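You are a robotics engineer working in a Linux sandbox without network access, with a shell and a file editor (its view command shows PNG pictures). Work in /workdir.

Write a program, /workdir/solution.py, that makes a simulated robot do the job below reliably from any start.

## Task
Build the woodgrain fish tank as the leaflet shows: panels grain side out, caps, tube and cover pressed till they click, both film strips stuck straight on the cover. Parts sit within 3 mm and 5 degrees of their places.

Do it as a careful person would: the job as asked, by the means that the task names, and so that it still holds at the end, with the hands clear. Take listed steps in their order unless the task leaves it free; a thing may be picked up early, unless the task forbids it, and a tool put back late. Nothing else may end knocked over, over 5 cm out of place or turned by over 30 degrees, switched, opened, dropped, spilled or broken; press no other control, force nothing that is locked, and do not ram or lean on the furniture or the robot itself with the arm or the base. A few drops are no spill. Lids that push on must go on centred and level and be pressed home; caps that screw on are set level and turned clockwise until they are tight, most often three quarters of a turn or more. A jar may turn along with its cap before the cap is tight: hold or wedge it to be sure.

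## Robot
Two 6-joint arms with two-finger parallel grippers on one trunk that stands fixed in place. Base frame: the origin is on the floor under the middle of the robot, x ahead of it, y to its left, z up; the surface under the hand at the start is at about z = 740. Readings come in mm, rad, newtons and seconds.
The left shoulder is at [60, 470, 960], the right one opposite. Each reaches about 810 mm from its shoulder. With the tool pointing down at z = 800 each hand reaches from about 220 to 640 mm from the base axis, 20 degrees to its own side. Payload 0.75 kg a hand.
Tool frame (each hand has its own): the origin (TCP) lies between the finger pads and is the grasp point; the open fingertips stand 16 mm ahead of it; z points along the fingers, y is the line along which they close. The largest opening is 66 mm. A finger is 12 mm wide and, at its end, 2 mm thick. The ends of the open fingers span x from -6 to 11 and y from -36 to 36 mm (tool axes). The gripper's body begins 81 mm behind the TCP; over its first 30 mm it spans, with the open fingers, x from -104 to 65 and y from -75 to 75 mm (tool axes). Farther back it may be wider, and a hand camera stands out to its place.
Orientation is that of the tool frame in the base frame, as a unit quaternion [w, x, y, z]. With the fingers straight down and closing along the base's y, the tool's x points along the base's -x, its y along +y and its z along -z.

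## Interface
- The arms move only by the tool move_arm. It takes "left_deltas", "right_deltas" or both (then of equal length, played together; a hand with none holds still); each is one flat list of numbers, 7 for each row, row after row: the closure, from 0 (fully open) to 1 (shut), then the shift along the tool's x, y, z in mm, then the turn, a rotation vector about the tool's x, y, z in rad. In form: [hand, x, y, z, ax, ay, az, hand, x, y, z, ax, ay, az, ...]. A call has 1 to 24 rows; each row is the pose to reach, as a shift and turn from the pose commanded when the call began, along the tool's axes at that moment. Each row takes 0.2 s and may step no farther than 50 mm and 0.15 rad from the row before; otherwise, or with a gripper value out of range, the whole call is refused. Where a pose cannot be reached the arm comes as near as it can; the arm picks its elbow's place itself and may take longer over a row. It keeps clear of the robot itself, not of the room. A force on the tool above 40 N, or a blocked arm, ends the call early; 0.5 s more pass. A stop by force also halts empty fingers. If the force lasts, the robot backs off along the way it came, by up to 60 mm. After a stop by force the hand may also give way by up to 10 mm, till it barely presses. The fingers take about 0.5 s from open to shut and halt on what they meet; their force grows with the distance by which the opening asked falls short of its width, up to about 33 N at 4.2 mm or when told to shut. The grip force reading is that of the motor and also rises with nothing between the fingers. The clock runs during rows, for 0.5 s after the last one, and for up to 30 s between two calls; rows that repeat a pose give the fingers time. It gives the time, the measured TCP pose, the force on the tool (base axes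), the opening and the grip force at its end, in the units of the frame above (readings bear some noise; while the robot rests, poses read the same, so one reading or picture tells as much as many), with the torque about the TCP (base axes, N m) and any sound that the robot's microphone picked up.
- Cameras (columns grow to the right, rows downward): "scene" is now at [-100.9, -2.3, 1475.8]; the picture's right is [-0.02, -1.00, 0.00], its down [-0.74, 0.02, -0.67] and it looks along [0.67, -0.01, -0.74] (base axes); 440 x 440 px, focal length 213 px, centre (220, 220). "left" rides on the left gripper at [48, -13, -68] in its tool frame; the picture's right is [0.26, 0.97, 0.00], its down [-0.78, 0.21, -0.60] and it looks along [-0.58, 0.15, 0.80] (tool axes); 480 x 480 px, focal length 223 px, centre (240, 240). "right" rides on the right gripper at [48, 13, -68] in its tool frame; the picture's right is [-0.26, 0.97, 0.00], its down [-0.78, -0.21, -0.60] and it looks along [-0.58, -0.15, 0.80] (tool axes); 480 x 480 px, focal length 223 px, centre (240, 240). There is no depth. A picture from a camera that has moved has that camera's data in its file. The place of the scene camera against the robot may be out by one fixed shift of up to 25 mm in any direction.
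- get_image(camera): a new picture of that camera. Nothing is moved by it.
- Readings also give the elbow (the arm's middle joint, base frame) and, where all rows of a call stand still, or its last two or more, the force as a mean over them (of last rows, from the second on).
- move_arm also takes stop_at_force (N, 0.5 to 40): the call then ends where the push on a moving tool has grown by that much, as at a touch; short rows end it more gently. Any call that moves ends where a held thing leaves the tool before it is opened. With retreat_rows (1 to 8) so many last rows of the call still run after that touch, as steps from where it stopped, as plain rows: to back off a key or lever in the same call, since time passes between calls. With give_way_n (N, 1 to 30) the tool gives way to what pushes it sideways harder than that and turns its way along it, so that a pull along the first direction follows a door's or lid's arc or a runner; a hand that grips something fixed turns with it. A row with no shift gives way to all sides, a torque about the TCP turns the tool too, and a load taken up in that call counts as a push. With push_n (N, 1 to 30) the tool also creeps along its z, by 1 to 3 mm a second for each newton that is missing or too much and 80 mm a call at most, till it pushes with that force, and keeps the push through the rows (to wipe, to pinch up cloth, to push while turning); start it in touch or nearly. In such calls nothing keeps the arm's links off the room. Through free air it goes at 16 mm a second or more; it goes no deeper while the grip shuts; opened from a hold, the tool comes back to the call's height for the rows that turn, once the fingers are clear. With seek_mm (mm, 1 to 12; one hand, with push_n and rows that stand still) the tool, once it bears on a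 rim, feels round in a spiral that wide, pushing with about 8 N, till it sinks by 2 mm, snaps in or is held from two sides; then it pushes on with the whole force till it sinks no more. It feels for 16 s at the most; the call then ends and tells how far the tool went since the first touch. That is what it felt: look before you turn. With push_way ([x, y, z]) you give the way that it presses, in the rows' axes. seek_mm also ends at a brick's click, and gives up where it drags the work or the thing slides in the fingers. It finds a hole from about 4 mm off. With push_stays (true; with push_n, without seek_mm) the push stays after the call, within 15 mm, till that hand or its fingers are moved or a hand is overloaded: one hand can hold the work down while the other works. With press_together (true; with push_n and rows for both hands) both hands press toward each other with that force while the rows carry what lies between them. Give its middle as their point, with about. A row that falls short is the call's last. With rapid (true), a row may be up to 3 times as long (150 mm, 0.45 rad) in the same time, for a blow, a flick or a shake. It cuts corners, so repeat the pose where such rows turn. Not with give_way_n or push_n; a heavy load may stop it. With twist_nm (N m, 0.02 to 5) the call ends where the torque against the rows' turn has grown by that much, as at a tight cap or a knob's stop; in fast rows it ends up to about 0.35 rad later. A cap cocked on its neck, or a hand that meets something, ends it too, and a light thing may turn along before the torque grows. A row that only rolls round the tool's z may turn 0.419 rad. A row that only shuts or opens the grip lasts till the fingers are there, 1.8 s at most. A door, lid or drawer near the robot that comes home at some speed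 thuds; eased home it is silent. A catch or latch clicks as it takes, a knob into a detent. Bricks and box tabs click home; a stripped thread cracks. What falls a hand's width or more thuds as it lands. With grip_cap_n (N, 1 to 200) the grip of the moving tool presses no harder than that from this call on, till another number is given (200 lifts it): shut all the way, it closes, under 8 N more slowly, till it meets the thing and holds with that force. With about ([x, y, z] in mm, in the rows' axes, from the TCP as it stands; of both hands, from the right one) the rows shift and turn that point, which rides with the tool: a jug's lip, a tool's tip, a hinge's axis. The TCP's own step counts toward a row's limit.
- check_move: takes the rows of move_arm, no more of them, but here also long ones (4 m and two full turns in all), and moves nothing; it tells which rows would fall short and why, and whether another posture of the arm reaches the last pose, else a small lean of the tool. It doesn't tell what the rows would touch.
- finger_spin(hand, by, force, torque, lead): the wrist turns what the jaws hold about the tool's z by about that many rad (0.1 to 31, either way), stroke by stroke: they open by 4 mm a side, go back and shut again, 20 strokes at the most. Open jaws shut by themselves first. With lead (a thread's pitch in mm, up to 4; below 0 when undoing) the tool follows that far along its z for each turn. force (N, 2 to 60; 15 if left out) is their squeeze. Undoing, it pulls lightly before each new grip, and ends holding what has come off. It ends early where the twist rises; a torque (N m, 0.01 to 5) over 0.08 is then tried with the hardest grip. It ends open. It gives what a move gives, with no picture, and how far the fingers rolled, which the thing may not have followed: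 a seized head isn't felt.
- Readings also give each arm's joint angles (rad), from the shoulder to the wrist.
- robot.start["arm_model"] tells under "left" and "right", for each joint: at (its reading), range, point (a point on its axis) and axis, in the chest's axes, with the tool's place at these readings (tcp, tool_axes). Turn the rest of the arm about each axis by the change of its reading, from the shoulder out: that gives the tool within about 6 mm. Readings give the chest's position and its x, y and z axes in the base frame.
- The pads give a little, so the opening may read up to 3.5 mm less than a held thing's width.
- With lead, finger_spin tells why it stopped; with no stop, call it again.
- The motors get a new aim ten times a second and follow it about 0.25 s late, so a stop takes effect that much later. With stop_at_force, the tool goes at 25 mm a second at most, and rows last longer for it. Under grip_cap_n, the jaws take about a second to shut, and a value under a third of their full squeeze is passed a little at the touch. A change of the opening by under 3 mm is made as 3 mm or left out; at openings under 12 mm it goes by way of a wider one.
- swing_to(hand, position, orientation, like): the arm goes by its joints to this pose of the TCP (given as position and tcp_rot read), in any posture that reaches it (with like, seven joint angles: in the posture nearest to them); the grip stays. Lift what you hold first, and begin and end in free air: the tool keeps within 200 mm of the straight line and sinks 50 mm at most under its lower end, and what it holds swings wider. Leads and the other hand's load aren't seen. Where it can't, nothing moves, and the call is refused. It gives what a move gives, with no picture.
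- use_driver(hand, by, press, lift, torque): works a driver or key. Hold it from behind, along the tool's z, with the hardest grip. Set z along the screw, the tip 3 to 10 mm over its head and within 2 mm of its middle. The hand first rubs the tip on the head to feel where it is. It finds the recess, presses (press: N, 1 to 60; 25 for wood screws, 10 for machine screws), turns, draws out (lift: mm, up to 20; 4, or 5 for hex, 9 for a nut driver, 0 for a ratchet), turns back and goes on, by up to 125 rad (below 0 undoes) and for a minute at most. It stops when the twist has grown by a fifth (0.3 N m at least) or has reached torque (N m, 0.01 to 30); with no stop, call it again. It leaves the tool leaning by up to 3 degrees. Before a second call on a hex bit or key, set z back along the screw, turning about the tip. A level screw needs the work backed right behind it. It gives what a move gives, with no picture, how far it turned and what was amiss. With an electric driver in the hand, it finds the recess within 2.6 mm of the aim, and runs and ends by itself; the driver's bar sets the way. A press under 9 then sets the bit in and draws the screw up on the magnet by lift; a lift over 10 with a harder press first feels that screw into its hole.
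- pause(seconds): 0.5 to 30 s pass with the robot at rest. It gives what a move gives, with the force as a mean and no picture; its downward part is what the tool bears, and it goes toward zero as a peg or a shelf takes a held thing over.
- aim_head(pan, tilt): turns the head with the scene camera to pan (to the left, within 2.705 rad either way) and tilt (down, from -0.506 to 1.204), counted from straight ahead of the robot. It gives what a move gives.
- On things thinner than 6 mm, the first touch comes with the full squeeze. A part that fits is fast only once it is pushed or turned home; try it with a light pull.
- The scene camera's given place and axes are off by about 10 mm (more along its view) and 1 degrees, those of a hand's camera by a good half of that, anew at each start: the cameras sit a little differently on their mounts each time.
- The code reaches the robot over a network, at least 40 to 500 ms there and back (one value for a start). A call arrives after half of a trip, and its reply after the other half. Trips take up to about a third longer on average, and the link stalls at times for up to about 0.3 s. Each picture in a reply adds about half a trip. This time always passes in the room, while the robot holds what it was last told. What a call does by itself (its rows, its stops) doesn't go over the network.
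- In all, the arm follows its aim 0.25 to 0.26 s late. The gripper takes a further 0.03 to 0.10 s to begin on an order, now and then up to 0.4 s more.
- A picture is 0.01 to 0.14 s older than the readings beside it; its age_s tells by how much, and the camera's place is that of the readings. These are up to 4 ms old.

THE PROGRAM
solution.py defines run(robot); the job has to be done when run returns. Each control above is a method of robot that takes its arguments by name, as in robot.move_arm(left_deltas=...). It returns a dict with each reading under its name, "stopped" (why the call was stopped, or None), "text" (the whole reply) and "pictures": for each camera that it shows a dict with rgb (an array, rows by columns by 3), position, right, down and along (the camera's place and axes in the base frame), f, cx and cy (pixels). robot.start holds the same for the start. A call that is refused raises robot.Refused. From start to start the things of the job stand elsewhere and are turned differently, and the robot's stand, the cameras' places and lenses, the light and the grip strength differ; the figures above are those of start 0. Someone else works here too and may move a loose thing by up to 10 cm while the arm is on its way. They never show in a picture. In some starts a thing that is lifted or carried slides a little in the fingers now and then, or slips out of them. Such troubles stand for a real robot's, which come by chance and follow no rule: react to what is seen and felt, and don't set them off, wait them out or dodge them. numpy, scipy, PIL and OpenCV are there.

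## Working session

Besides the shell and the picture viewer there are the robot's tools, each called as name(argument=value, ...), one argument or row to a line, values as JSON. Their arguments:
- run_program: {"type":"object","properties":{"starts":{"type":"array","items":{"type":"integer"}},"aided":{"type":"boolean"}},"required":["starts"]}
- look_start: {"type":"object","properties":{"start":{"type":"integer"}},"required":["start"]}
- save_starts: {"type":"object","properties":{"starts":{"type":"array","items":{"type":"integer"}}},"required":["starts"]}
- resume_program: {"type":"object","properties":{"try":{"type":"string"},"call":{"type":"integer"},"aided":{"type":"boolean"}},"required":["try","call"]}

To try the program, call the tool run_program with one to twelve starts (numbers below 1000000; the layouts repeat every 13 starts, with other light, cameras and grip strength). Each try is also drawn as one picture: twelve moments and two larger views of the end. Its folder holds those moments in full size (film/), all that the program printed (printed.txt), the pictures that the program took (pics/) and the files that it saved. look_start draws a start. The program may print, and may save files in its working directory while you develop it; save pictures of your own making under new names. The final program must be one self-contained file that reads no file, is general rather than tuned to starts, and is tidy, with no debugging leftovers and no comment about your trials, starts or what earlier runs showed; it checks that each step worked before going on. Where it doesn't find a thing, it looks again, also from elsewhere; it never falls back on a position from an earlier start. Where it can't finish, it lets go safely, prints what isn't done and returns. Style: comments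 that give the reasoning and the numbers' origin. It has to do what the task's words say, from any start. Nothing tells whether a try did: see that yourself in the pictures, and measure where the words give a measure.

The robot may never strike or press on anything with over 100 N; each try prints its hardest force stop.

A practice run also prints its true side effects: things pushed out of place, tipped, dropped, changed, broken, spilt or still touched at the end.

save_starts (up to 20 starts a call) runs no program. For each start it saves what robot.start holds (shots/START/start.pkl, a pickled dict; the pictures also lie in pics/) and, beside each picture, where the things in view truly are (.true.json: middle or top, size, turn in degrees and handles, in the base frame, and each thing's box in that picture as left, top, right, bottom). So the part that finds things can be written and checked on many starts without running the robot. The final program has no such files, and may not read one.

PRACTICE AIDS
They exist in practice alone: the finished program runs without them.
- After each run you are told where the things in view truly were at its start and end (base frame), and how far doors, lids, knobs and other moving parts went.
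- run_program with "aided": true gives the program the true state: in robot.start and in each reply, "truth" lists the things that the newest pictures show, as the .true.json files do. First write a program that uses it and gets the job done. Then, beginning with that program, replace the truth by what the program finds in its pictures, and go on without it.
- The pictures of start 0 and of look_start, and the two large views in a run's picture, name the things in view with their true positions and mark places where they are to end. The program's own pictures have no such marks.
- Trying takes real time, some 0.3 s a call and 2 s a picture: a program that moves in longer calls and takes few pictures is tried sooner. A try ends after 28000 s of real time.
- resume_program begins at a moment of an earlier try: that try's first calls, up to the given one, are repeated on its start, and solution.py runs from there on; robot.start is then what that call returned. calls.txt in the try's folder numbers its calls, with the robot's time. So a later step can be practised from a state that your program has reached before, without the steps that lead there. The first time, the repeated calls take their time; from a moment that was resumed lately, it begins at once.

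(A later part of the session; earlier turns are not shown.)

```bash
cd /workdir; sed -n 45,330p src/70_build.py; cat src/80_job.py
```

```text
    def stations(self):
        """Places to which the plinth can be slid, with their costs: first where it is, then the best ones.

        The arms reach it best near the robot, but from under 25 mm behind the board's middle, or over 40 mm
        aside, it leaves no room at the film's ends. Turned a little, it offers one of them its far side."""
        bench, plinth = self.bench, self.bench.plinth
        room, rim = Room(standing(bench, plinth)), plinth.skin[plinth.skin[:, 2] > 7]
        best, weights = bench.board.pose @ shift(32, -12), np.array([1, 0.6, 0, 0, 0, 120]) / 15
        yield np.linalg.norm(untwist(inv(best) @ plinth.pose) * weights) - 1.5, plinth.pose
        grid = np.array(list(itertools.product(range(-16, 65, 8), range(-60, 85, 12), [0], [0], [0], np.arange(-12, 13, 4) * DEG)))
        costs = np.linalg.norm(grid * weights, axis=1)
        for k in costs.argsort():
            way = untwist(inv(plinth.pose) @ best @ twist(grid[k]))
            if all(room.admits(plinth.pose @ twist(way * share), rim, 5 * share) for share in np.linspace(1, 0.2, 9)):
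                yield costs[k], best @ twist(grid[k])

    def best_station(self, efforts):
        """The one, if any, where these efforts are least, even if a slide ends 5 mm and 2 degrees off."""
        bench, plinth = self.bench, self.bench.plinth

        def total_at(station, most):
            saved, total = bench.save(), 0
            plinth.local = inv(plinth.parent.pose) @ station
            try:
                for total in itertools.accumulate(efforts(), np.hypot):
                    if total >= most:
                        break
            except Trouble:
                total = most
            bench.restore(saved)
            return min(total, most)

        best, least = None, np.inf
        for index, (cost, station) in enumerate(itertools.islice(self.stations(), 120)):  # each takes about a second
            if cost + 1.5 >= least:  # the efforts hardly ever come to less
                break
            if total_at(station, least - cost) < least - cost:
                misses = np.array([[x, y, 0, 0, 0, 0.4 * DEG * x * y] for x in (-1, 1) for y in (-1, 1)]) * (5 if index else 2)
                cost += np.mean([total_at(station @ twist(miss), 10) for miss in misses])
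                best, least = (station, cost) if cost < least else (best, least)
        return best

    def shift_plinth(self, goal):
        """It trails behind the corner by which it is dragged, so each pull takes the one that is farthest out.
        Once the tank is in, only the caps can be gripped; it swings freely round those, so the pulls are short."""
        require(goal is not None, "no hand can take it there")
        bench, plinth = self.bench, self.bench.plinth
        handles = [plinth] + [part for part in bench.panels + bench.caps if part.seated]
        for near_enough in (4, 10, 12, 12):
            way = untwist(inv(plinth.pose) @ goal)
            far = np.linalg.norm(way * [1, 1, 0, 0, 0, 120])
            if far < near_enough:
                return
            way *= min(15 / far, 1) if bench.tank.seated else 1
            hands = [(arm, grasp._replace(pose=pose, penalty=grasp.penalty + 2 * part.small - lead / 8))
                     for arm in self.rig.arms if not arm.held for part in handles for grasp in part.grasps
                     for pose in [inv(plinth.pose) @ part.pose @ grasp.pose]
                     for lead in [np.linalg.norm((goal - plinth.pose) @ pose[:, 3])]]
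            room = Room(standing(bench))
            here = Holds(plinth, hands, [plinth.pose], room)
            options = (leg for share in (1, 0.5) for leg in legs(here, Holds(plinth, hands, [plinth.pose @ twist(way * share)], room)))
            leg = next(options, None)
            require(leg, "no hand can take hold of the plinth")
            self.slide(plinth, leg)

    def goals(self, part, seat):
        pose = seat.host.pose @ seat.pose
        return [pose @ spin for spin in turned(np.eye(4), 0, 360, 15)] if part.small else [pose]

    def effort(self, part, seat):
        """The cost of the best hold that takes the part to its seat; dearer if it has to be gripped anew on the way."""
        hands, room = [(arm, grasp) for arm in self.rig.arms for grasp in part.grasps], Room(standing(self.bench, part))

        def cost(starts, goals):
            return next((leg.cost / 2 for leg in legs(starts, goals)), np.inf)

        if part.hand or part.parent is seat.host:
            there = Holds(part, hands, self.goals(part, seat)[:1], room)
            return cost(there, there)
        here, there = Holds(part, hands, [part.pose], room), Holds(part, hands, self.goals(part, seat), room)
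        return min(cost(here, there), 3 + max(cost(here, here), cost(there, there)))

    def efforts_ahead(self):
        """Plays the steps that are left through on the model."""
        loose = [part for part in self.bench.parts if not part.seated]
        for _, parts, seat in steps(self.bench):
            if not taken(seat, parts):
                part = next(part for part in parts if part in loose)
                if len(parts) > 1 or not part.found:  # then it isn't known where the part will come from
                    part.put(seat.host, seat.pose, SEATED)
                yield self.effort(part, seat)
                part.put(seat.host, seat.pose, SEATED)
                loose.remove(part)

    def best_route(self, parts, seat):
        parts = [part for part in parts if part.hand or np.isfinite(self.effort(part, seat))]
        for regrip in (None, "on the board" if all(part.stands for part in parts) else "in the air"):
            routes = {part: plan_route(part, self.goals(part, seat), self.rig.arms, regrip) for part in parts}
            if any(routes.values()):
                return min((option for option in routes.items() if option[1]), key=lambda option: sum(leg.cost for leg in option[1]))
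        return None, None

    def advance(self, parts, seat):
        """Takes the next step that brings one of the parts toward the seat. Tells whether it is in."""
        if taken(seat, parts):
            return True
        self.take_stock(seat.host, *parts)
        loose = [part for part in parts if part.found and not part.seated]
        require(loose and seat.host.found, "a part isn't in sight")
        # A part that is in a hand or on the seat goes before its likes, and a cap that stands before one that lies.
        loose = ([part for part in loose if part.hand] or [part for part in loose if distance(part, seat) < 14]
                 or [part for part in loose if not part.toppled] or loose)
        for part in loose:
            if part.toppled and not part.inspected:  # from afar, its two ends look alike
                self.make_way_for(self.nearer_arm(part.centre))
                return self.inspect(part, self.nearer_arm(part.centre))
        if seat.clicks and distance(loose[0], seat) < 6 and not loose[0].hand and not loose[0].balked:
            return self.press_home(loose[0], seat)
        part, route = self.best_route(loose, seat)
        if not route:
            station = self.best_station(lambda: [min(self.effort(part, seat) for part in loose)])
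            for part in loose:  # with no way at all, they may not lie as they were thought to
                part.mark(station is not None or bool(part.hand))
            self.shift_plinth(station)
            part, route = self.best_route(loose, seat)
        for arm in self.rig.arms:
            # Passing a panel to and fro is slow, so that gets a second try with the same grip.
            if arm.held and (not route or arm.held.balked > (arm.held in self.bench.panels)):
                return self.give_up_grip(arm, self.goals(arm.held, seat))
        if not route and loose[0] in self.bench.panels:  # one that lies flat may have to change hands twice
            part, route = loose[0], plan_pass(loose[0], self.rig.arms)
        require(route, "no hand can take it there")
        leg = route[0]
        if not part.hand:
            self.pick(part, leg.arm, leg.grasp)
        elif len(route) == 1:
            self.insert(leg.arm, seat._replace(pose=inv(seat.host.pose) @ leg.goal))
        elif part.stands:
            self.set_down(leg.arm, leg.goal)
        else:
            self.hand_over(*route)
        return False

    def persist(self, step, *args):
        """Repeats a step till it says that it is done, mending troubles on the way."""
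        troubles = []
        for _ in range(30):
            try:
                if step(*args):
                    return
            except (Trouble, self.robot.Refused, np.linalg.LinAlgError) as trouble:
                troubles.append(str(trouble))
                self.recover()
                require(troubles.count(troubles[-1]) < 6, troubles[-1])
        raise Trouble("it gets no farther")

    def push(self, arm, force, pose=None, offsets=((0, 0),) * 3):
        """Bears down at the present height, where the hand is or at offsets from a pose."""
        pose = arm.tool.pose if pose is None else pose
        drop = (apply(arm.tool.pose, TIP) - apply(pose, TIP))[2]
        self.rig.command({arm: [arm.pushing(shift(x, y, drop) @ pose, -force * EZ) for x, y in offsets]})

    def ease(self, arm):
        """Takes the push off, but for a trace that keeps the arm from springing back up."""
        self.push(arm, 0.15)

    def press(self, arm, most):
        """Pushes ever harder till something clicks or the fingers slip. It ends with a light
        push, as a click that came only while the next picture is taken would go unheard."""
        clicks, start = self.rig.clicks, arm.tool.pose
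        for force in range(8, most + 1, 4):
            self.push(arm, force, start)
            if self.rig.clicks > clicks or np.linalg.norm(apply(arm.tool.pose, TIP) - apply(start, TIP)) > 3.5:
                break
        self.push(arm, 3)

    def press_home(self, part, seat):
        """Presses on top of a part that sits in its seat. By the task it clicks at 25 N
        at the latest; the joints' friction may take 10 N more."""
        hands = [(arm, grasp) for arm in self.rig.arms for grasp in part.presses]
        holds, clicks = Holds(part, hands, [part.pose], Room(standing(self.bench, part))), self.rig.clicks
        for leg in itertools.islice(legs(holds, holds), 1):
            shifts = self.approach(part, leg.arm, leg.grasp._replace(pose=shift(z=4) @ leg.grasp.pose))
            self.rig.follow({leg.arm: leg.arm.line(part.pose @ leg.grasp.pose)}, 15, free=False)
            self.push(leg.arm, 3)
            if self.rig.clicks == clicks:
                self.press(leg.arm, 36)
            self.ease(leg.arm)
            self.bench.plinth.unsettle(1.5)
            if self.rig.clicks > clicks:
                part.seated = True
                part.put(seat.host, seat.pose, SEATED)
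            self.withdraw(leg.arm, shifts)
            self.look(leg.arm.camera)
        part.balked += not part.seated
        require(part.seated, f"the {part.name} won't click")
        return True

    def rub(self, arm, seat, at_least):
        """Circles ever wider round the aim under a light push, till a part that stands on its seat's rim drops
        in. The soft arm takes up most of these circles; the part goes round by a millimetre or two."""
        angles = np.linspace(0, 2.5 * np.pi, 13)
        aim, clicks = seat.host.pose @ seat.pose @ inv(arm.held.local), self.rig.clicks
        for count in range(1, 6):
            self.push(arm, 4, aim, 1.2 * count * np.c_[np.cos(angles), np.sin(angles)])
            self.push(arm, 6)
            if self.rig.clicks > clicks or (count >= at_least and height(arm.held, seat) < seat.entered):
                break
        self.push(arm, 3)

    def insert(self, arm, seat):
        part, rig, clicks = arm.held, self.rig, self.rig.clicks
        shallow = seat.entered < HOME  # too much so to see whether the part has entered

        def tool(offset):
            return seat.host.pose @ seat.pose @ offset @ inv(part.local)

        def clicked():
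            return seat.clicks and rig.clicks > clicks

        def lower_than(limit):
            part.unsettle(1)
            self.bench.plinth.unsettle(1.5)
            self.look(camera)
            return clicked() or (height(part, seat) < limit and not beside(part, seat))

        self.make_way_for(arm)
        self.travel(arm, arm.solve(tool(shift(z=part.rise))))
        self.look(arm.camera)
        camera = self.watch(arm, part, seat.host, seat.host.pose @ seat.pose)
        self.look(camera)
        # Where it catches, it is tried again about a millimetre off the aim.
        for attempt, mm in enumerate((0, 0.3, 0.8)):
            self.reach(arm, tool(seat.way[0]), 40, tries=1)
            self.look(arm.camera)
            self.look(camera)
            require(seat.host.found, "the work has been moved")
            require(arm.feels(arm.grasp), f"the {part.name} has slipped out")
            if not Room(standing(self.bench), 0).admits_arm(arm, arm.solve(tool(shift(z=2))), arm.width):
                part.balked += 1
                raise Trouble(f"the {part.name} has turned in the fingers")
            aside = shift(*self.bench.random.normal(0, mm, 2))
            rig.follow({arm: arm.line(*(tool(aside @ pose) for pose in seat.way[1:]))}, 15, free=False)
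            if not lower_than(seat.entered) or (shallow and not clicked()):
                if seat.entered > 10:
                    continue  # rubbed, a panel, the tank or the tube would only swing round between the pads
                self.rub(arm, seat, shallow * (3 + attempt))
                if not lower_than(max(seat.entered, HOME)):
                    continue
            if seat.way[-1][2, 3] > 5:
                rig.follow({arm: arm.line(tool(shift(z=1)))}, 30, free=False)
            self.push(arm, 3)
            if seat.clicks and not clicked():
                self.press(arm, 24 if part.small else 28)  # as much as the grip bears
            if clicked() or (lower_than(HOME) and not (shallow and seat.clicks and attempt < 2)):
                break
        else:
            part.unsettle(3)
            part.balked += 1
            raise Trouble(f"the {part.name} won't go home")
        self.ease(arm)
        part.seated = clicked() or not seat.clicks
        self.let_go(arm, seat.host, seat.pose, SEATED)
        part.seated |= clicked()
        if not part.seated:
            part.doubt([0, 0, 1.5, 2, 2, 0])
        self.bench.plinth.unsettle(1.5)
        self.look(camera)


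def steps(bench):
    """The leaflet's steps 2 to 8: what is to be done, the parts that can serve, and the seat."""
    plinth, (x, y) = bench.plinth, POSTS[0]
    for name, parts, yaw, out in (("back", bench.panels[2:], 180, x), ("front", bench.panels[2:], 0, x),
                                  ("right", bench.panels[:2], 90, y), ("left", bench.panels[:2], -90, y)):
        way = tilted_way(np.ptp(parts[0].skin[:, 1]), 40, 12)
        yield f"the {name} panel", parts, Seat(plinth, turn(2, yaw * DEG) @ shift(-out, 0, FLOOR), way, 37, False)
    for name, post in zip(("back left", "back right", "front left", "front right"), POSTS):
        yield f"the {name} cap", bench.caps, Seat(plinth, shift(*post, POST_TOP), straight_way(16, 2.5), 5, True)
    way = tilted_way(200, 40, 12)
    yield "the tank", [bench.tank], Seat(plinth, shift(z=FLOOR), [shift(z=14) @ way[0], *way], 37, False)
    yield "the hood", [bench.hood], Seat(bench.tank, shift(z=115), straight_way(12, -0.5), 2.7, False)
    yield "the tube", [bench.tube], Seat(bench.hood, shift(LAMP, 0, 20), tilted_way(136, 19, 9), 16, True)
    yield "the cover", [bench.cover], Seat(bench.hood, shift(PADS, 0, 9), straight_way(28, 0), 3, True)


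# ----------------------------------------------------------------------------
# The job
# ----------------------------------------------------------------------------

class Worker(Finisher):
    def prepare(self):
        """Puts the plinth where the hands can do all that is left. If there is no such place, each step finds its own."""
        self.take_stock(*self.bench.parts)
        require(self.bench.plinth.found, "the plinth isn't in sight")
        station = self.best_station(self.efforts_ahead)
        if station is not None:
            self.shift_plinth(station)
        return True

    def retire(self, arm):
        """Sets down what the hand still holds, and takes it out of the way."""
        if arm.held:
            self.put_aside(arm)
        self.stand_aside(arm)
        return True


def run(robot):
    worker = Worker(robot)
    todo = [("finding the kit", worker.get_bearings), ("the plinth", worker.prepare)]
    for name, parts, seat in steps(worker.bench):
        if worker.bench.tank in parts:  # once that is in, only the round caps are left to drag the plinth by
            todo.append(("making room for the film", worker.prepare))
        todo.append((name, worker.advance, parts, seat))
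    todo += [(f"{doing} the film strip on the {name}", step, place) for name, place in FILM_PLACES.items()
             for doing, step in (("laying", worker.lay_film), ("pressing", worker.press_film))]
    try:
        while todo:
            worker.persist(*todo[0][1:])
            del todo[0]
        print("The fish tank is built.")
    except (Trouble, robot.Refused) as trouble:
        print(f"Gave up: {trouble}. Not done: {', '.join(name for name, *_ in todo)}.")
    for arm in worker.rig.arms:
        try:
            worker.persist(worker.retire, arm)
        except (Trouble, robot.Refused) as trouble:
            print(f"The {arm.side} hand isn't put away: {trouble}.")
```

```bash
cd /workdir; cat src/75_film.py src/60_skills.py
```

```text
# ----------------------------------------------------------------------------
# The film strips. They are limp, so each hand pinches one overhanging end by
# its faces and the two carry a strip between them.
# ----------------------------------------------------------------------------

BEND = 34.0  # degrees: the flattest that a hand can point with its palm clear of the board
BITE = 9.0  # how much of an end the pads take
PINCH = 12  # N: ample for a pull of 2 to 5 N, and over a third of the full squeeze, so it isn't overshot

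# The strips' places on the cover: the middles of its flat top and of its slope.
FILM_PLACES = {"top": shift(11, 0, 30.5), "slope": shift(-17, 0, 19) @ turn(1, -np.pi / 4) @ shift(z=0.5)}

# Stages of a hand: its opening, and how far its lower finger is outward and upward of where it holds the end.
ABOVE, BESIDE, UNDER = (22, 22, 30), (22, 22, -17), (22, -0.5, -20)
# Fingers shut on the flat strip would drive it lengthwise, so the lower one first raises the end to their
# slant. So would a hand that moved while the other was still open; the last 6 mm are shut with the TCP at rest.
SHUTTING, SHUT = ((22, 0, -2), (14, 0, -1), (6, 1.7, -1.5)), (0, 0, 1)
# The hands come together as they rise, so that the strip peels off from both ends instead of being stretched.
PEELING = ((0, -4, 12), (0, -9, 24), (0, -12, 40), (0, -6, 55))
# Carried, it sags by 12 mm. Much higher over the cover, the left wrist would come to its limit.
CARRYING, AWAY = (0, -2, 28), (6, 25, 17)


def end_pose(side, slant, way_round, opening, out, up):
    """The tool's pose against the strip. It may come at a slant, and with its camera on either side."""
    end = turn(2, np.pi * (side == "right")) @ shift(0, FOLD + out, up) @ turn(0, BEND * DEG)
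    return (end @ shift(0, TAB - BITE / 2, opening / 2) @ turn(2, slant * DEG) @ turn(0, np.pi / 2)
            @ turn(2, way_round * DEG) @ shift(*BITE / 2 * EZ - TIP_CORNERS.mean(0)))


class Ends:
    """Both hands at the ends of one strip."""

    def __init__(self, rig, strip, place):
        self.rig, cover, room = rig, strip.world.cover, Room(standing(strip.world, strip))
        over = cover.pose @ FILM_PLACES["top"]
        self.route = [strip.pose, shift(z=over[2, 3] - strip.pose[2, 3]) @ strip.pose, over]
        stages = [(strip.pose, stage) for stage in (ABOVE, BESIDE, UNDER, SHUTTING[0])]
        stages += [(frame, CARRYING) for frame in self.route]
        stages += [(cover.pose @ place, stage) for stage in (CARRYING, (AWAY[0], 0, 0), AWAY)]

        def cost(arm, way):
            angles = [arm.solve(frame @ end_pose(arm.side, *way, *stage)) for frame, stage in stages]
            strain = arm.strain(np.array(angles)).max()
            # Between the plinth, the board and the rack, the hands may have to do with less room than elsewhere.
            for room.care in (1, 0.6, 0.25) if np.isfinite(strain) else ():
                if all(room.admits_arm(arm, q, stage[0]) for q, (_, stage) in zip(angles, stages)):
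                    return strain / 2 + abs(way[0]) / 20 + way[1] / 360 + 5 * (1 - room.care) ** 2
            return np.inf

        self.offset = np.eye(4)  # how far from the planned spots the fingers shut
        self.strip, self.holding, self.laid, self.trim = strip, set(), False, np.zeros(6)
        best = {arm: min((cost(arm, way), way) for way in itertools.product(range(-30, 31, 10), (0, 180))) for arm in rig.arms}
        self.effort, self.ways = max(best.values())[0], {arm: way for arm, (_, way) in best.items()}
        require(np.isfinite(self.effort), "no room for a hand at the film strip's end")

    def pose(self, arm, stage):
        return end_pose(arm.side, *self.ways[arm], *stage)

    def move(self, frames, stages, speed, free=True):
        """Takes the hands, in step, through these stages at these poses of the strip."""
        paths = {}
        for arm in self.rig.arms:
            arm.opening = stages[-1][0]
            paths[arm] = arm.line(*(frame @ self.pose(arm, stage) for frame in frames for stage in stages), steps=8)
            require(np.isfinite(arm.strain(np.array(paths[arm]))).all(), "out of reach")
        require(self.rig.follow(paths, speed, free), "stopped on the way")

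    def settle(self, frame, stage):
        """Moves to a stage in free air, and again while the readings show a hand to be over 2 mm off."""
        for _ in range(3):
            self.move([frame], [stage], 40)
            if all(np.linalg.norm(apply(arm.tool.pose, TIP) - apply(frame @ self.pose(arm, stage), TIP)) < 2 for arm in self.rig.arms):
                break

    def halves(self):
        """Where the strip would be by each hand, if that holds it as planned."""
        return [arm.tool.pose @ inv(self.pose(arm, (0, 0, 0))) for arm in self.rig.arms]

    def between(self):
        """The pose of the strip when it is taut between the hands."""
        halves = self.halves()
        left, right = apply(halves[0], FOLD * EY), apply(halves[1], -FOLD * EY)
        along = unit(left - right)
        across = unit(np.cross(along, sum(halves)[:3, 2]))
        pose = shift(*(left + right) / 2)
        pose[:3, :3] = np.column_stack([across, along, np.cross(across, along)])
        return pose

    def lower(self, frame, heights):
        """Brings the strip down taut, as slack would stick as a hump. Each hand aims 1.8 mm farther out
        than it is, for a pull of about 2 N. That also bends the arms aside, which each step trims out."""
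        for height in heights:
            left, right = self.halves()
            out = (left - right)[:3, 3] @ frame[:3, 1] / 2 + 1.8
            require(out < 4.5, "the film strip has slipped out")  # held at both ends, it stops the hands sooner
            self.move([frame @ twist(self.trim)], [(0, out, height)], 20, free=False)
            if height > 0:
                self.trim -= 0.6 * untwist(inv(frame @ shift(z=height)) @ self.between())


def touches(strip, half, arm, room):
    """Poses in which the shut fingertips touch the strip's left (1) or right (-1) half, every 22 mm."""
    spots = apply(strip.pose, np.outer(np.arange(0.5, 4) * TAB * half, EY) + 0.5 * EZ)

    def poses_with(attitude):
        corners = apply(attitude, np.vstack([TIP_CORNERS + side * EY for side in (-2, 2)]))
        depths = -corners @ strip.pose[:3, 2]
        return np.array([shift(*spot - corners[depths > depths.max() - 1].mean(0)) @ attitude for spot in spots])

    def strain(poses):
        return arm.strain(arm.solve(shift(z=25) @ poses)).max()

    # Straight down, the hands don't reach so high; they lean toward their shoulders.
    axis = unit(np.cross(EZ, shoulder(arm.side) - spots[0]))
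    attitudes = [twist([0, 0, 0, *lean * DEG * axis]) @ pose for lean in (25, 40, 50) for pose in turned(turn(1, np.pi), 0, 360, 45)]
    for poses in sorted(map(poses_with, attitudes), key=strain):
        if all(room.admits_arm(arm, q, 0) for z in (25, 3) for q in arm.solve(shift(z=z) @ poses)):
            return poses
    raise Trouble("no way to press the film strip down")


class Finisher(Builder):
    ends = None  # the hands' hold on the strip in work

    def efforts_ahead(self):
        yield from super().efforts_ahead()
        yield from (Ends(self.rig, strip, place).effort for strip, place in zip(self.bench.strips, FILM_PLACES.values()))

    def peel(self, strip, ends):
        arms = self.rig.arms
        self.rig.grip({arm: ABOVE[0] for arm in arms})
        for arm in arms:
            self.travel(arm, arm.solve(strip.pose @ ends.pose(arm, ABOVE)))
        for stage in (BESIDE, UNDER):
            for arm in arms:
                self.look(arm.camera)
            require(strip.found, "the film strip has been moved")
            ends.settle(strip.pose, stage)
        strip.found, ends.holding = False, set(arms)
        for stage in SHUTTING[:-1]:
            ends.move([strip.pose], [stage], 25)
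        ends.settle(strip.pose, SHUTTING[-1])
        self.rig.grip({arm: 0.0 for arm in arms}, PINCH)
        ends.offset = flattened(inv(strip.pose) @ ends.between())
        for stage in PEELING:
            ends.move([strip.pose], [stage], 25, free=False)
        for other in self.bench.strips:
            other.doubt([0 if other.seated else 3] * 2 + [0] * 4)
        # A tug tells whether both hands have it, while it can still be put back.
        ends.move([strip.pose], [(0, -1, 55)], 25, free=False)
        ends.lower(strip.pose, [55] * 4)
        ends.move([strip.pose], PEELING[-1:], 25, free=False)
        ends.trim[:] = 0

    def see_strip(self, strip, pose, bend, sigmas):
        """Fits the strip from about that pose in both hands' cameras. Gives the share of its edges that they show."""
        cover = self.bench.cover
        strip.pieces, strip.found, strip.seated = strip_shape(bend), True, True
        strip.put(cover, inv(cover.pose) @ pose, sigmas)
        return tally(self.look(arm.camera).supports[strip] for arm in self.rig.arms)[0]

    def lay(self, strip, ends, place):
        """Till it is pressed, a strip comes off again; so one that lies askew is laid anew."""
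        bench, rig, aim = self.bench, self.rig, place @ ends.offset
        cover, steepness, stack = bench.cover, place[2, 0], (bench.plinth, bench.tank, bench.hood)
        for part in stack:
            part.unsettle(1)  # each press on the cover may have shifted them within their play
        ends.move(ends.route[1:], [CARRYING], 90)
        for last in (False, False, False, True):
            ends.move([cover.pose @ aim], [CARRYING], 50)
            ends.lower(cover.pose @ aim, (14, 10))
            self.see_strip(strip, ends.between(), BEND, [3, 0, 2, 0.5, 3, 1.5])
            # It keeps about a quarter of its sag to the side, and on the slope its lower edge lands first.
            sag = np.clip((inv(place) @ strip.local)[0, 3], -4, 4)
            ends.lower(cover.pose @ aim @ shift(1.1 * steepness - 0.25 * sag), (7, 4.5, 2.5, -1))
            # Only against the black cover does it show well: the table has its colour.
            share = self.see_strip(strip, cover.pose @ place, BEND, [3, 0, 0.3, 0.1, 0.3, 1.5])
            miss = flattened(inv(place) @ strip.local)
            if last or (share > 0.4 and abs(miss[0, 3]) < min(1.9, 3.2 - FOLD * abs(yaw_of(miss)))):
                break
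            ends.move([cover.pose @ aim], PEELING[:2], 20, free=False)
            strip.found = False
            for part in stack:
                part.unsettle(2)  # the glue drags them along
            for arm in rig.arms:
                self.look(arm.camera)
            if share > 0.4:
                aim = aim @ twist(-untwist(miss) / 2)  # about half of a miss is chance
        rig.command({arm: [arm.pushing(arm.tool.pose, np.zeros(3))] * 2 for arm in rig.arms})
        strip.pieces, ends.laid = strip_shape(0), True

    def release(self, ends, arm):
        """Opens a little and draws the lower finger out from under the strip's end."""
        self.rig.grip({arm: AWAY[0]})
        away = arm.tool.pose @ inv(ends.pose(arm, (0, 0, 0))) @ ends.pose(arm, AWAY)
        self.rig.follow({arm: arm.line(away)}, 20, free=False)
        ends.holding.remove(arm)

    def take_back(self, ends):
        """Carries the strip back to where it lay. How it lies there, a search has to tell."""
        strip, board, home = ends.strip, self.bench.board, ends.route[0]
        strip.pieces, strip.found, strip.seated = strip_shape(DROOP), False, False
        strip.put(board, inv(board.pose) @ home, np.zeros(6))
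        reached = np.argmin([np.linalg.norm((frame @ shift(z=CARRYING[2]) - ends.between())[:3, 3]) for frame in ends.route])
        with contextlib.suppress(Trouble):
            ends.move(ends.route[reached::-1], [CARRYING], 60, free=False)
            ends.move([home], [*PEELING[1::-1], SHUT], 25, free=False)

    def recover(self):
        """Hands that are left pinching a strip first let go of it, or they would tear it away."""
        ends, hood = self.ends, self.bench.hood
        if ends:
            if ends.holding and not ends.laid:
                self.take_back(ends)
            for arm in list(ends.holding):
                self.release(ends, arm)
            # The hood only rests on the tank, so a jolt may have taken it off. Black on black, it shows half its edges.
            views = [self.look(arm.camera) for arm in self.rig.arms]
            share, count = tally(view.supports[part] for view in views for part in hood.group)
            hood.seated &= share > 0.3 or count < 40
        super().recover()

    def require_hood(self):
        require(self.bench.hood.found and self.bench.hood.seated, "the hood isn't on the tank")

    def dab(self, strip, half, arm):
        """Presses one half of the strip down with the shut fingertips, from the middle outward.

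        On the slope the push leans only half as far as the face does, so that the tank doesn't tip."""
        way, poses = -unit(strip.pose[:3, 2] + EZ), touches(strip, half, arm, self.room(arm))
        self.rig.grip({arm: 0.0})
        self.travel(arm, arm.solve(shift(z=25) @ poses[0]))
        for last, pose in zip([poses[0], *poses], poses):
            self.rig.follow({arm: arm.line(shift(*-7 * way) @ last, shift(*-7 * way) @ pose, pose)}, 35, free=False)
            self.rig.command({arm: [arm.pushing(pose, force * way) for force in (3, 6, 6, 6)]})
        self.withdraw(arm, [-25 * way])

    def lay_film(self, place):
        """Takes the next step toward a strip laid at that place on the cover. Tells whether it is."""
        bench = self.bench
        self.take_stock(bench.plinth, *bench.strips)
        for arm in self.rig.arms:
            self.make_way_for(arm)
        strip = next((strip for strip in bench.strips if strip.found and not strip.seated), None)
        require(strip, "the film strip isn't in sight")
        self.require_hood()
        try:
            self.ends = Ends(self.rig, strip, place)
        except Trouble:
            self.shift_plinth(self.best_station(lambda: [Ends(self.rig, strip, place).effort]))
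            return False
        self.peel(strip, self.ends)
        self.lay(strip, self.ends, place)
        return True

    def press_film(self, place):
        """The glue clings to a finger that is drawn out, and would drag the strip along. So one hand
        holds on while the other lets go and presses its half down."""
        ends, strip, arms = self.ends, self.ends.strip, self.rig.arms
        if not ends.holding:
            self.take_stock(self.bench.plinth)
        self.require_hood()
        for arm, half in zip(arms, SIDE.values()):
            if arm in ends.holding:
                self.release(ends, arm)
            if not ends.holding:  # with both hands free, the nearer one presses
                arm = self.nearer_arm(apply(strip.pose, 2 * TAB * half * EY))
                self.make_way_for(arm)
            self.dab(strip, half, arm)
        self.rig.grip({arm: OPEN for arm in arms})
        self.bench.plinth.unsettle(1)
        share = self.see_strip(strip, self.bench.cover.pose @ place, 0, [2, 2, 0.2, 0.1, 0.3, 1])
        require(share > 0.4, "the film strip doesn't lie flat")
        return True
# ----------------------------------------------------------------------------
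# Looking and getting about
# ----------------------------------------------------------------------------

# Postures of the left hand from which its camera overlooks its half of the table, high above
# all things: x, y, z, then heading, tilt and roll in degrees. The right hand mirrors them.
# They differ in every joint, so the same pictures calibrate the arm.
LOOKOUTS = ((480, 250, 990, -100, -10, 10), (420, 120, 980, -60, 10, 20), (300, 120, 970, -20, 0, -30),
            (300, 330, 1000, -10, 0, 0), (540, 190, 1000, -10, 10, -10), (500, 380, 1000, 0, 0, -25))


class Scout:
    """Keeps the bench's model true to what the cameras show."""

    def __init__(self, robot):
        self.robot, self.bench = robot, Bench()
        self.rig = Rig(robot, self.bench)
        scene = robot.start["pictures"]["scene"]
        pose = shift(*scene["position"])
        pose[:3, :3] = Rotation.from_matrix(np.transpose([scene["right"], scene["down"], scene["along"]])).as_matrix()
        self.head = Node(self.bench, "scene", None, pose)
        self.head.doubt([15, 15, 20, 1, 1, 1])
        self.lenses = {arm: View(robot.start["pictures"][arm.side], arm.camera) for arm in self.rig.arms}

    def picture(self, camera):
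        return View(self.robot.get_image(camera=camera.name)["pictures"][camera.name], camera)

    def room(self, arm):
        return Room(standing(self.bench) + carried(self.bench, self.rig.other(arm)))

    def travel(self, arm, angles):
        require(np.isfinite(arm.strain(angles)), "out of reach")
        if np.abs(angles - arm.tool.angles).max() < 0.03:
            return
        path = clear_path(arm, angles, self.room(arm), 22) or clear_path(arm, angles, self.room(arm), 10)
        require(path, "no clear way")
        require(self.rig.follow({arm: path}, 150 if arm.held else 210), "stopped on the way")
        if arm.held:
            arm.held.unsettle(1)

    def travel_to_look(self, arm, angles, opening=OPEN):
        """Where there is room, the hand then opens wide, as its fingers would hide half of the picture."""
        if self.room(arm).admits_arm(arm, angles, OPEN, 3):
            opening = OPEN
        self.rig.grip({arm: min(arm.opening, opening)})
        self.travel(arm, angles)
        self.rig.grip({arm: opening})

    def stand_aside(self, arm):
        """Takes an arm out of the other's way."""
        self.travel(arm, np.r_[0.1, PARK[1:3], arm.tool.angles[3:] if arm.held else PARK[3:]])
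        if arm.adrift:
            self.rig.swing(arm, arm.aim)

    def nearer_arm(self, point):
        return self.rig.left if point[1] > 0 else self.rig.right

    def make_way_for(self, arm):
        other = self.rig.other(arm)
        try:
            self.stand_aside(other)
        except Trouble:
            self.stand_aside(arm)
            self.stand_aside(other)

    def look(self, camera):
        """Updates the filter from a new picture. A part that isn't where it was expected is
        sought nearby, and failing that counts as lost."""
        bench, view = self.bench, self.picture(camera)
        bodies = [finger for arm in self.rig.arms for finger in arm.fingers] + bench.bodies()
        saved = bench.save()
        supports = bench.fit(view, bodies)
        seen = {part: tally(supports[body] for body in part.group) for part in bench.parts if part.found and not part.seated}
        strays = [part for part, (share, count) in seen.items() if share < 0.5 and count * (1 - share) > 7 + part.radius / 6]
        if strays:
            bench.restore(saved)
            supports = bench.fit(view, [body for body in bodies if not any(map(body.rides_on, strays))])
        for part in strays:
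            share, count = seen[part]
            # Poor light may explain half of the edges missing; whether a hand still has it, the fingers tell.
            part.mark(self.seek_nearby(part, view, count) or share > 0.33 or bool(part.hand))
        view.supports = bench.support(view, bodies) if strays else supports
        return view

    def seek_nearby(self, part, view, expected):
        """Tells whether the view shows the part a little way off, and if so puts it there."""
        bench, saved = self.bench, self.bench.save()
        fingers = [finger for arm in self.rig.arms if arm.held is part for finger in arm.fingers]
        for mm in (4,) if part.hand else (2, 12):
            part.unsettle(mm)
            if part.hand:
                part.hand.loosen(1)
            elif not part.stands:
                part.doubt([0, 0, 0, 0, 5, 0])  # a panel may have flopped over in its slot
            supports = bench.fit(view, part.group + fingers)
            share, count = tally(supports[body] for body in part.group)
            if share > 0.7 and count > expected / 2 and not part.doubled:
                part.unsettle(mm / 2)  # one picture may mislead
                return True
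            bench.restore(saved)
        return False

    def inspect(self, part, arm):
        """Finds a part anew in close views from three sides; one view can't tell how a cap lies."""
        focus = part.inspected_at = part.centre
        ways, sights = [], []

        def way(angles):
            return unit(apply(arm.pose_at(angles), arm.camera.local[:3, 3]) - focus)

        open_view = Room(standing(self.bench, part))
        options = [q for q in itertools.islice(viewpoints(arm, self.room(arm), focus, 170 + part.radius), 30)
                   if open_view.admits(shift(*focus), np.outer(np.arange(15, 130, 5), way(q)), 4)]
        require(options, "no place to look from")
        for _ in range(3):
            angles = min(options, key=lambda q: max((way(q) @ other for other in ways), default=-way(q)[2]))
            ways.append(way(angles))
            self.travel_to_look(arm, angles)
            part.mark(False)
            sights.append(Sight(self.bench, self.look(arm.camera)))
        find(part, sights)
        part.inspected_at = part.centre

    def lookout(self, arm, index):
        x, y, z, heading, tilt, roll = LOOKOUTS[index] * np.array([1, SIDE[arm.side]] * 3)
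        return inverse(arm.side, shift(x, y, z) @ turn(2, heading * DEG) @ turn(1, np.pi - tilt * DEG) @ turn(2, roll * DEG))

    def get_bearings(self):
        """Finds the board, and each hand camera's place against it, from scratch."""
        bench = self.bench
        for arm in self.rig.arms:
            self.rig.swing(arm, PARK)
        view = self.picture(self.head)
        find_board(bench, view)
        require(bench.fit(view, bench.bodies())[bench.board][0] > 0.5, "the board isn't in sight")
        sights = [Sight(bench, view)]
        for part in (bench.leaflet, bench.plinth):
            find(part, sights)
        for arm in self.rig.arms:
            for index in range(len(LOOKOUTS)):
                self.travel(arm, self.lookout(arm, index))
                view, saved = self.picture(arm.camera), bench.save()
                bench.fit(view, arm.fingers)
                shares = [share for share, count in bench.fit(view, bench.bodies()).values() if count > 15]
                if len(shares) > 2 and np.mean(shares) > 0.78:
                    break
                bench.restore(saved)
            else:
                raise Trouble(f"the {arm.side} camera's pictures don't match the scene")
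            sights.append(Sight(bench, view))
        self.search(sights, 4)
        return True

    def search(self, sights=(), at_least=1):
        """Looks from one lookout after another till all parts are found."""
        bench, arms = self.bench, [arm for arm in self.rig.arms if not arm.held]
        order = range(1 if sights else 0, len(LOOKOUTS))
        if not sights:
            for arm in self.rig.arms:
                self.stand_aside(arm)
            sights = [Sight(bench, self.look(self.head))]
        for batch in (order[:at_least + 1], order[at_least + 1:]):
            for arm in arms if batch else ():
                for index in batch:
                    self.travel_to_look(arm, self.lookout(arm, index))
                    sights.append(Sight(bench, self.look(arm.camera)))
                self.stand_aside(arm)
            for sight in sights:
                sight.predict(bench)
            for part in bench.parts:
                if not part.found and not part.seated:
                    find(part, sights)
            if all(part.found for part in bench.parts):
                bench.complete_sights = bench.complete_sights or sights
                break
        else:
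            bench.complete_sights = []  # what was taken for clutter in them may have been the part on the move
        for part in bench.parts:
            part.sought = True

    def take_stock(self, *needed):
        """Searches for what is needed and lost. Anything else that is lost may lie in the way, and is searched for once."""
        if any(not part.found and (part in needed or not part.sought) for part in self.bench.parts):
            self.search()
```

```bash
cd /workdir; cat src/40_arm.py; cat dev/ck.py dev/dry.py exp/full.py exp/drop.py
```

```text
# ----------------------------------------------------------------------------
# Moving the arms. Paths are lists of true joint angles; the errors of the
# readings and the joints' friction are added on the way to the command.
# ----------------------------------------------------------------------------

class Trouble(Exception):
    """A step went wrong in a way that a new look and a new plan may mend."""


def require(condition, complaint):
    if not condition:
        raise Trouble(complaint)


class Friction:
    """A joint stops short of its command by a bias (its load) plus half its dead band,
    signed by the way it came. A filter per joint learns both as the arm moves."""

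    # Command less reading, in rad, for a stretched arm; the shoulder's shrinks with its load.
    TYPICAL = np.array([[0, 2.5], [-25, 21], [-5, 4], [0, 2], [-2.5, 2], [0, 2]]) * 1e-3
    SCATTER = 0.0025

    def __init__(self):
        self.state = self.TYPICAL.copy()
        self.drift = np.array([np.diag([0.002, 0.08 * half]) ** 2 for half in self.TYPICAL[:, 1]])
        self.cov = 9 * self.drift

    @staticmethod
    def load(q):
        lever = UPPER_ARM[2] * np.sin(q[1]) + UPPER_ARM[0] * np.cos(q[1]) + FOREARM * np.sin(q[1] + q[2])
        return np.array([1, 0.25 + lever / 700, 1, 1, 1, 1])

    def lag(self, q, way=0):
        return (self.state[:, 0] + way * self.state[:, 1]) * self.load(q)

    def learn(self, q, lag, way, travel):
        self.cov += self.drift * min(travel + 0.03, 1.0)
        for j in np.flatnonzero(way):
            h = np.array([1, way[j]]) * self.load(q)[j]
            gain = self.cov[j] @ h / (h @ self.cov[j] @ h + self.SCATTER ** 2)
            self.state[j] += gain * (lag[j] - h @ self.state[j])
            self.cov[j] -= np.outer(gain, h @ self.cov[j])


OPEN, ROW_TIME = 66.0, 0.2
# The joints' ranges less a margin, cut short where the elbow or the wrist would come straight.
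LIMITS = np.array([[-1.0, 2.0], [-1.0, 1.2], [0.45, 2.7], [-2.9, 2.9], [0.25, 2.12], [-2.97, 2.97]])
STIFFNESS = np.array([100, 350, 350, 60, 115, 30])  # N m / rad: read torque against command less reading
PARK = np.array([-0.35, -0.3, 1.9, 0, 1.54, 0])  # high up at the side, out of the scene camera's way


@functools.lru_cache(None)
def hand_points(side, opening):
    """Points all over a hand, and the room that each needs: none at the fingertips, 6 mm at the palm."""
    # Behind its pad a finger looks set back, but it bumps into things as if it were flat.
    fingers = [skin(finger_shape(sign)[:2], 4) * [1, depth, 1] + [0, sign * opening / 2, 0] for sign in (1, -1) for depth in (0, 1)]
    roots = [skin(finger_shape(sign)[2:], 10) + [0, sign * opening / 2, 0] for sign in (1, -1)]
    points = np.vstack([*fingers, *roots, skin(palm_shape(side), 13)])
    points = points[np.unique(points // 2, axis=0, return_index=True)[1]]
    return points, np.minimum(0.08 * (14 - points[:, 2]), 6)


class Arm:
    def __init__(self, world, side):
        self.side, self.tool, self.friction = side, Tool(world, side), Friction()
        # The mount as the task gives it: 15 degrees round the tool, leaning in by 36.7 degrees.
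        mount = turn(2, -15 * DEG * SIDE[side]) @ shift(49.2, 0, -68) @ turn(1, -36.7 * DEG) @ turn(2, 90 * DEG)
        self.camera = Node(world, side, self.tool, mount)
        self.camera.doubt([4, 4, 5, 0.5, 0.5, 0.5])
        self.fingers = [Fixture(world, "finger", self.tool, pieces=finger_shape(sign)) for sign in (1, -1)]
        self.limbs = [*self.fingers, Fixture(world, "palm", self.tool, pieces=palm_shape(side)),
                      Fixture(world, "forearm", self.tool, pieces=forearm_shape())]
        self.aim, self.opening, self.width = None, OPEN, OPEN
        self.held = self.grasp = None
        self.adrift = True  # the commanded pose, from which rows count, isn't known exactly

    def limb_frames(self, angles, opening):
        forearm = shift(z=-HAND) @ turn(2, SIDE[self.side] * angles[5]) @ turn(1, -angles[4])
        return [shift(y=opening / 2), shift(y=-opening / 2), np.eye(4), forearm]

    def stand(self, joints, width):
        self.tool.moved_to(joints)
        self.width = width
        for limb, frame in zip(self.limbs, self.limb_frames(joints, width)):
            limb.local = frame

    def read(self, reply):
        self.stand(read_joints(self.side, reply), reply[self.side + "_width"])

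    def feels(self, grasp):
        """Whether the shut fingers stand at the grasp's width; the pads give by up to 3.5 mm."""
        return max(grasp.width - 4.5, 0.3) < self.width < grasp.width + 2.5

    def pieces(self, angles, opening):
        pose = self.pose_at(angles)
        return [(piece, pose @ frame) for limb, frame in zip(self.limbs, self.limb_frames(angles, opening))
                for piece in limb.pieces]

    def cloud(self, angles, opening):
        """The hand and forearm as points with margins, in the tool's frame."""
        points, margins = hand_points(self.side, round(opening))
        bone = apply(self.limb_frames(angles, opening)[3], np.outer(np.linspace(0, -FOREARM, 8), EZ))
        return np.vstack([points, bone]), np.r_[margins, np.full(len(bone), 50)]

    def strain(self, angles):
        """Grows as a joint nears its limit, and is infinite beyond."""
        readings = angles - self.tool.local[:6]
        room = np.minimum(readings - LIMITS[:, 0], LIMITS[:, 1] - readings)
        return np.where((room > 0).all(-1), 2 * np.exp(-room / 0.12).sum(-1), np.inf)

    def eased(self, angles):
        return np.clip(angles, *(LIMITS + [0.05, -0.05]).T + self.tool.local[:6])

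    def solve(self, pose):
        return inverse(self.side, inv(self.tool.origin) @ pose)

    def pose_at(self, angles):
        return self.tool.origin @ forward(self.side, angles)

    def line(self, *goals, steps=0):
        """The path of straight moves through these poses, each in so many steps or as many as it needs."""
        poses = []
        for start, goal in zip((self.tool.pose, *goals), goals):
            way = untwist(inv(start) @ goal)
            count = steps or int(max(np.linalg.norm(way[:3]) / 8, np.linalg.norm(way[3:]) / 0.08)) + 1
            poses += [start @ twist(way * (i + 1) / count) for i in range(count)]
        return list(self.solve(np.array(poses)))

    def reading_for(self, angles):
        return angles - self.tool.basis(angles - self.tool.local[:6]) @ self.tool.local

    def pushing(self, pose, force):
        """The command that bends the joints' springs so far that the hand, held at the pose, exerts the force."""
        q = self.reading_for(self.solve(pose))
        torques = force @ jacobian(self.side, q, apply(forward(self.side, q), TIP))[:3] / 1000
        return q + self.friction.lag(q, np.clip(torques / 0.2, -1, 1)) + torques / STIFFNESS

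    def rows(self, commands):
        origin = inv(forward(self.side, self.aim))
        return [float(value) for q in commands
                for value in (1 - self.opening / OPEN, *untwist(origin @ forward(self.side, q)))]


def strides(side, path):
    """The length of each step of a path. A radian of the hand's turn, or of any joint's,
    counts as 340 mm, as the limits for a row (50 mm, 0.15 rad) have it."""
    poses = [forward(side, q) for q in path]
    steps = np.array([untwist(inv(a) @ b) for a, b in zip(poses, poses[1:])])
    turns = np.maximum(np.linalg.norm(steps[:, 3:], axis=1), np.abs(np.diff(path, axis=0)).max(1))
    return np.maximum(np.linalg.norm(steps[:, :3], axis=1), 340 * turns) + 1e-6


def resample(path, places, ticks):
    return np.stack([np.interp(ticks, places, column) for column in path.T], 1)


class Rig:
    """The robot's two arms."""

    def __init__(self, robot, world):
        self.robot, self.clicks = robot, 0
        self.arms = self.left, self.right = [Arm(world, side) for side in SIDE]
        self.take(robot.start)

    def other(self, arm):
        return self.right if arm is self.left else self.left

    def take(self, reply):
        for arm in self.arms:
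            arm.read(reply)
        self.clicks += bool(re.search("heard:.*(snap|click)", reply["text"]))
        return reply

    def swing(self, arm, angles):
        """The one move to an absolute pose; after it the commanded pose is known."""
        pose = forward(arm.side, angles)
        self.take(self.robot.swing_to(hand=arm.side, position=pose[:3, 3].tolist(),
                                      orientation=np.roll(Rotation.from_matrix(pose[:3, :3]).as_quat(), 1).tolist(),
                                      like=np.insert(angles, 2, 0).tolist()))
        arm.aim, arm.adrift = angles, False

    def command(self, tracks, **options):
        """Plays equally long lists of commanded joint angles, with rows put in where a step
        is too long for one. Tells whether they ran to their end."""
        tracks = {arm: np.array([arm.aim, *track]) for arm, track in tracks.items()}
        splits = np.max([strides(arm.side, track) for arm, track in tracks.items()], 0) // 47 + 1
        ticks = np.concatenate([i + np.arange(1, n + 1) / n for i, n in enumerate(splits)])
        for first in range(0, len(ticks), 24):
            batch = {arm: resample(track, np.arange(len(track)), ticks[first:first + 24]) for arm, track in tracks.items()}
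            rows = {arm.side + "_deltas": arm.rows(track) for arm, track in batch.items()}
            reply = self.take(self.robot.move_arm(**rows, **options))
            cut_short = reply["stopped"] or "out of reach" in reply["text"]
            for arm, track in batch.items():
                arm.aim, arm.adrift = (arm.tool.joints, True) if cut_short else (track[-1], arm.adrift)
            if cut_short:
                return False
        return True

    def follow(self, paths, speed=210.0, free=True, **options):
        """Moves arms along their paths, point by point together (mm/s). `free` says that they touch nothing.

        The last command is held for two rows while the joints catch up, and then put in the
        middle of the dead band, where they stay put instead of creeping on."""
        paths = {arm: np.array([arm.tool.angles, *path]) for arm, path in paths.items()}
        places = np.r_[0, np.cumsum(np.max([strides(arm.side, path) for arm, path in paths.items()], 0))]
        count = int(places[-1] / (ROW_TIME * speed)) + 1
        tracks, wanted = {}, {}
        for arm, path in paths.items():
            angles = resample(path, places, np.linspace(0, places[-1], count + 1))
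            wanted[arm] = np.array([arm.reading_for(q) for q in angles])
            ways = np.clip(np.diff(wanted[arm], axis=0) * count / 0.001, -1, 1)
            track = [q + arm.friction.lag(q, way) for q, way in zip(wanted[arm][1:], ways)]
            tracks[arm] = track + [track[-1]] * 2 + [wanted[arm][-1] + arm.friction.lag(wanted[arm][-1])]
        done = self.command(tracks, **options)
        if done and free:
            for arm, q in wanted.items():
                way = np.sign(q[-1] - q[-2]) * (np.abs(q[-1] - q[-2]) * count > Friction.SCATTER)
                arm.friction.learn(q[-1], tracks[arm][-2] - arm.tool.joints, way, np.abs(q[-1] - q[0]).max())
        return done

    def grip(self, openings, squeeze=200):
        """Opens or shuts hands. The cap on the squeeze (N) stays in force, so each grip sets it anew; 200 lifts it."""
        if any(arm.opening != opening for arm, opening in openings.items()):
            for arm, opening in openings.items():
                arm.opening = opening
            self.command({arm: [arm.aim] * 4 for arm in openings}, grip_cap_n=squeeze)


# offline: h=at('018_start7/ck393.pkl')
exec(open('/workdir/dev/fake.py').read())
np.set_printoptions(precision=1,suppress=True,linewidth=200)
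class NoRobot:
    Refused=KeyError
def at(f,cls=None):
    C=pickle.load(open('/workdir/runs/'+f,'rb')); r=NoRobot(); r.start=C['start']; h=(cls or Finisher)(r); w=h.bench; w.cov=C['cov']; h.more=C['more']
    for n,(par,loc,q,found) in zip(w.nodes,C['snap']):
        n.parent=None if par is None else w.nodes[par]; n.local=loc; n.found=found
        if q is not None: n.joints=q; n.weights=n.basis(q)
    for p,s in zip(w.parts,C['seated']): p.seated=s
    for a,(a.aim,a.opening,held,g,a.friction.state,a.friction.cov) in zip(h.rig.arms,C['arms']): a.held=None if held is None else w.nodes[held]; a.grasp=g and Grasp(*g)
    return h
def hits(b,arm,pose,opening,skip=()):
    q=arm.solve(pose); P,M=arm.cloud(q,opening); out=[f'{float(arm.strain(q)):.1f}']
    for nd in b.solids():
        if not nd.hand and nd not in skip:
            R=Room([(pc,nd.pose) for pc in nd.pieces])
            if not R.admits(pose,P,M): out.append((nd.name,next(p.round().astype(int).tolist() for p,m in zip(P,M) if not R.admits(pose,[p],m))))
    return out
# the real planner with ideal motion and perfect knowledge
exec(open('/workdir/dev/ck.py').read())
import time,types
EV=[]
def follow(s,paths,*a,**k):
    for arm,p in paths.items():
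        if not np.isfinite(arm.strain(np.array(p))).all(): EV.append('!limit')
        arm.stand(arm.reading_for(p[-1]),arm.width); arm.aim=arm.tool.joints
    return True
def command(s,tracks,**k):
    for arm in tracks: arm.stand(arm.tool.joints,max(arm.opening,arm.grasp.width if arm.held else 0))
    return True
Rig.follow,Rig.command=follow,command; Arm.feels=lambda s,g: True
Scout.look=lambda s,c: types.SimpleNamespace(supports=collections.defaultdict(lambda:(1,50)))
def press(s,a,most): s.rig.clicks+=most==36; most==36 and EV.append(f"P{a.side[0]}{np.degrees(np.arccos(-a.tool.pose[2,2])):.0f}")
Builder.press=press
def see_strip(s,strip,pose,bend,sig): strip.pieces,strip.found,strip.seated=strip_shape(bend),True,True; strip.put(s.bench.cover,inv(s.bench.cover.pose)@pose,sig); return True
Finisher.see_strip=see_strip
def tr(n,f):
    g=getattr(Finisher,n)
    def w(*a,**k):
        EV.append(f(*a)); r=g(*a,**k)
        for x in a[0].rig.arms: command(None,[x])
        return r
    setattr(Finisher,n,w)
tr('pick',lambda s,p,a,g:p.name.split()[-1][:3]+a.side[0].upper()); tr('slide',lambda s,p,l:'slide'); tr('hand_over',lambda *a:'>ho'); tr('set_down',lambda *a:'>set'); tr('peel',lambda *a:'film')
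def ti(s,*a): Exception.__init__(s,*a); EV.append(f'!{a[0]}')
Trouble.__init__=ti
def dry(layout):
    b,rig,head=staged(layout); r=NoRobot(); r.start=rig.robot.start; h=Worker(r); h.bench,h.rig,h.head=b,rig,head
    h.lenses={a:View(r.start['pictures'][a.side],a.camera) for a in rig.arms}
    for a in rig.arms:
        b.cov[a.tool.states,a.tool.states]*=0.01; a.aim=PARK; a.adrift=False
    EV.clear(); return h
Scout.search=lambda s,*a: None
Ends.lower=lambda s,f,hs: s.move([f],[(0,0,hs[-1])],20)
# the whole job, with a checkpoint before each step; after a resume it skips the steps done
_W,_persist=Worker,Worker.persist
def persist(s,step,*a):
    s.count=getattr(s,'count',-1)+1
    if not s.more.get('count',0)<=s.count<=globals().get('LAST',99): return
    if s.count: checkpoint(s,count=s.count)
    dbg('=====',s.count,step.__name__,a[0][0].name if a and isinstance(a[0],list) else '',f'clock {LOG[-1]["rep"].get("clock") if LOG else 0}')
    _persist(s,step,*a)
Worker.persist=persist
def Worker(robot): return builder(robot,_W)
# lets go of some parts in mid-air, to practise finding and taking them again
_clasp=Builder.clasp; DROPS={}
def clasp(s,arm,part,grasp):
    r=_clasp(s,arm,part,grasp)
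    if not DROPS:
        g=DROPS['g']=np.random.default_rng(int(abs(s.first['left_position'][2]*977+s.first['right_position'][1]*131)))
        DROPS['todo']=[s.bench.panels[g.integers(4)],*g.choice([s.bench.tank,s.bench.hood,s.bench.tube,s.bench.cover,s.bench.cover],2,replace=False)]
    if r and part in DROPS['todo']:
        DROPS['todo']=[p for p in DROPS['todo'] if p is not part]; part.fuse=int(DROPS['g'].choice([DROPS['g'].integers(2,5),DROPS['g'].integers(8,24)]))
    return r
Builder.clasp=clasp
_cm2=Rig.command
def cm2(s,tracks,**k):
    arm=next((a for a in tracks if a.held and hasattr(a.held,'fuse')),None)
    if arm and len(tracks)==1 and len(tracks[arm])>3 and np.abs(tracks[arm][-1]-arm.aim).max()>0.03:
        part,track=arm.held,tracks[arm]
        if part.fuse>=len(track)-3: part.fuse-=len(track)-3
        else:
            j=part.fuse; del part.fuse; track=track[:j+3]; wide=1-min(arm.grasp.width+7,66)/66
            if j>19: _cm2(s,{arm:track[:10]}); track=track[10:]; j-=10
            def rows(c,f=arm.rows):
                r=np.reshape(f(c),(-1,7)); r[-3:,0]=wide; return r.ravel().tolist()
            arm.rows=rows; _cm2(s,{arm:track},**k); del arm.rows
            _cm2(s,{arm:[arm.tool.joints]*4}); arm.adrift=True
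            dbg('DROP',part.name,apply(part.pose,part.middle)); return False
    return _cm2(s,tracks,**k)
Rig.command=cm2
```

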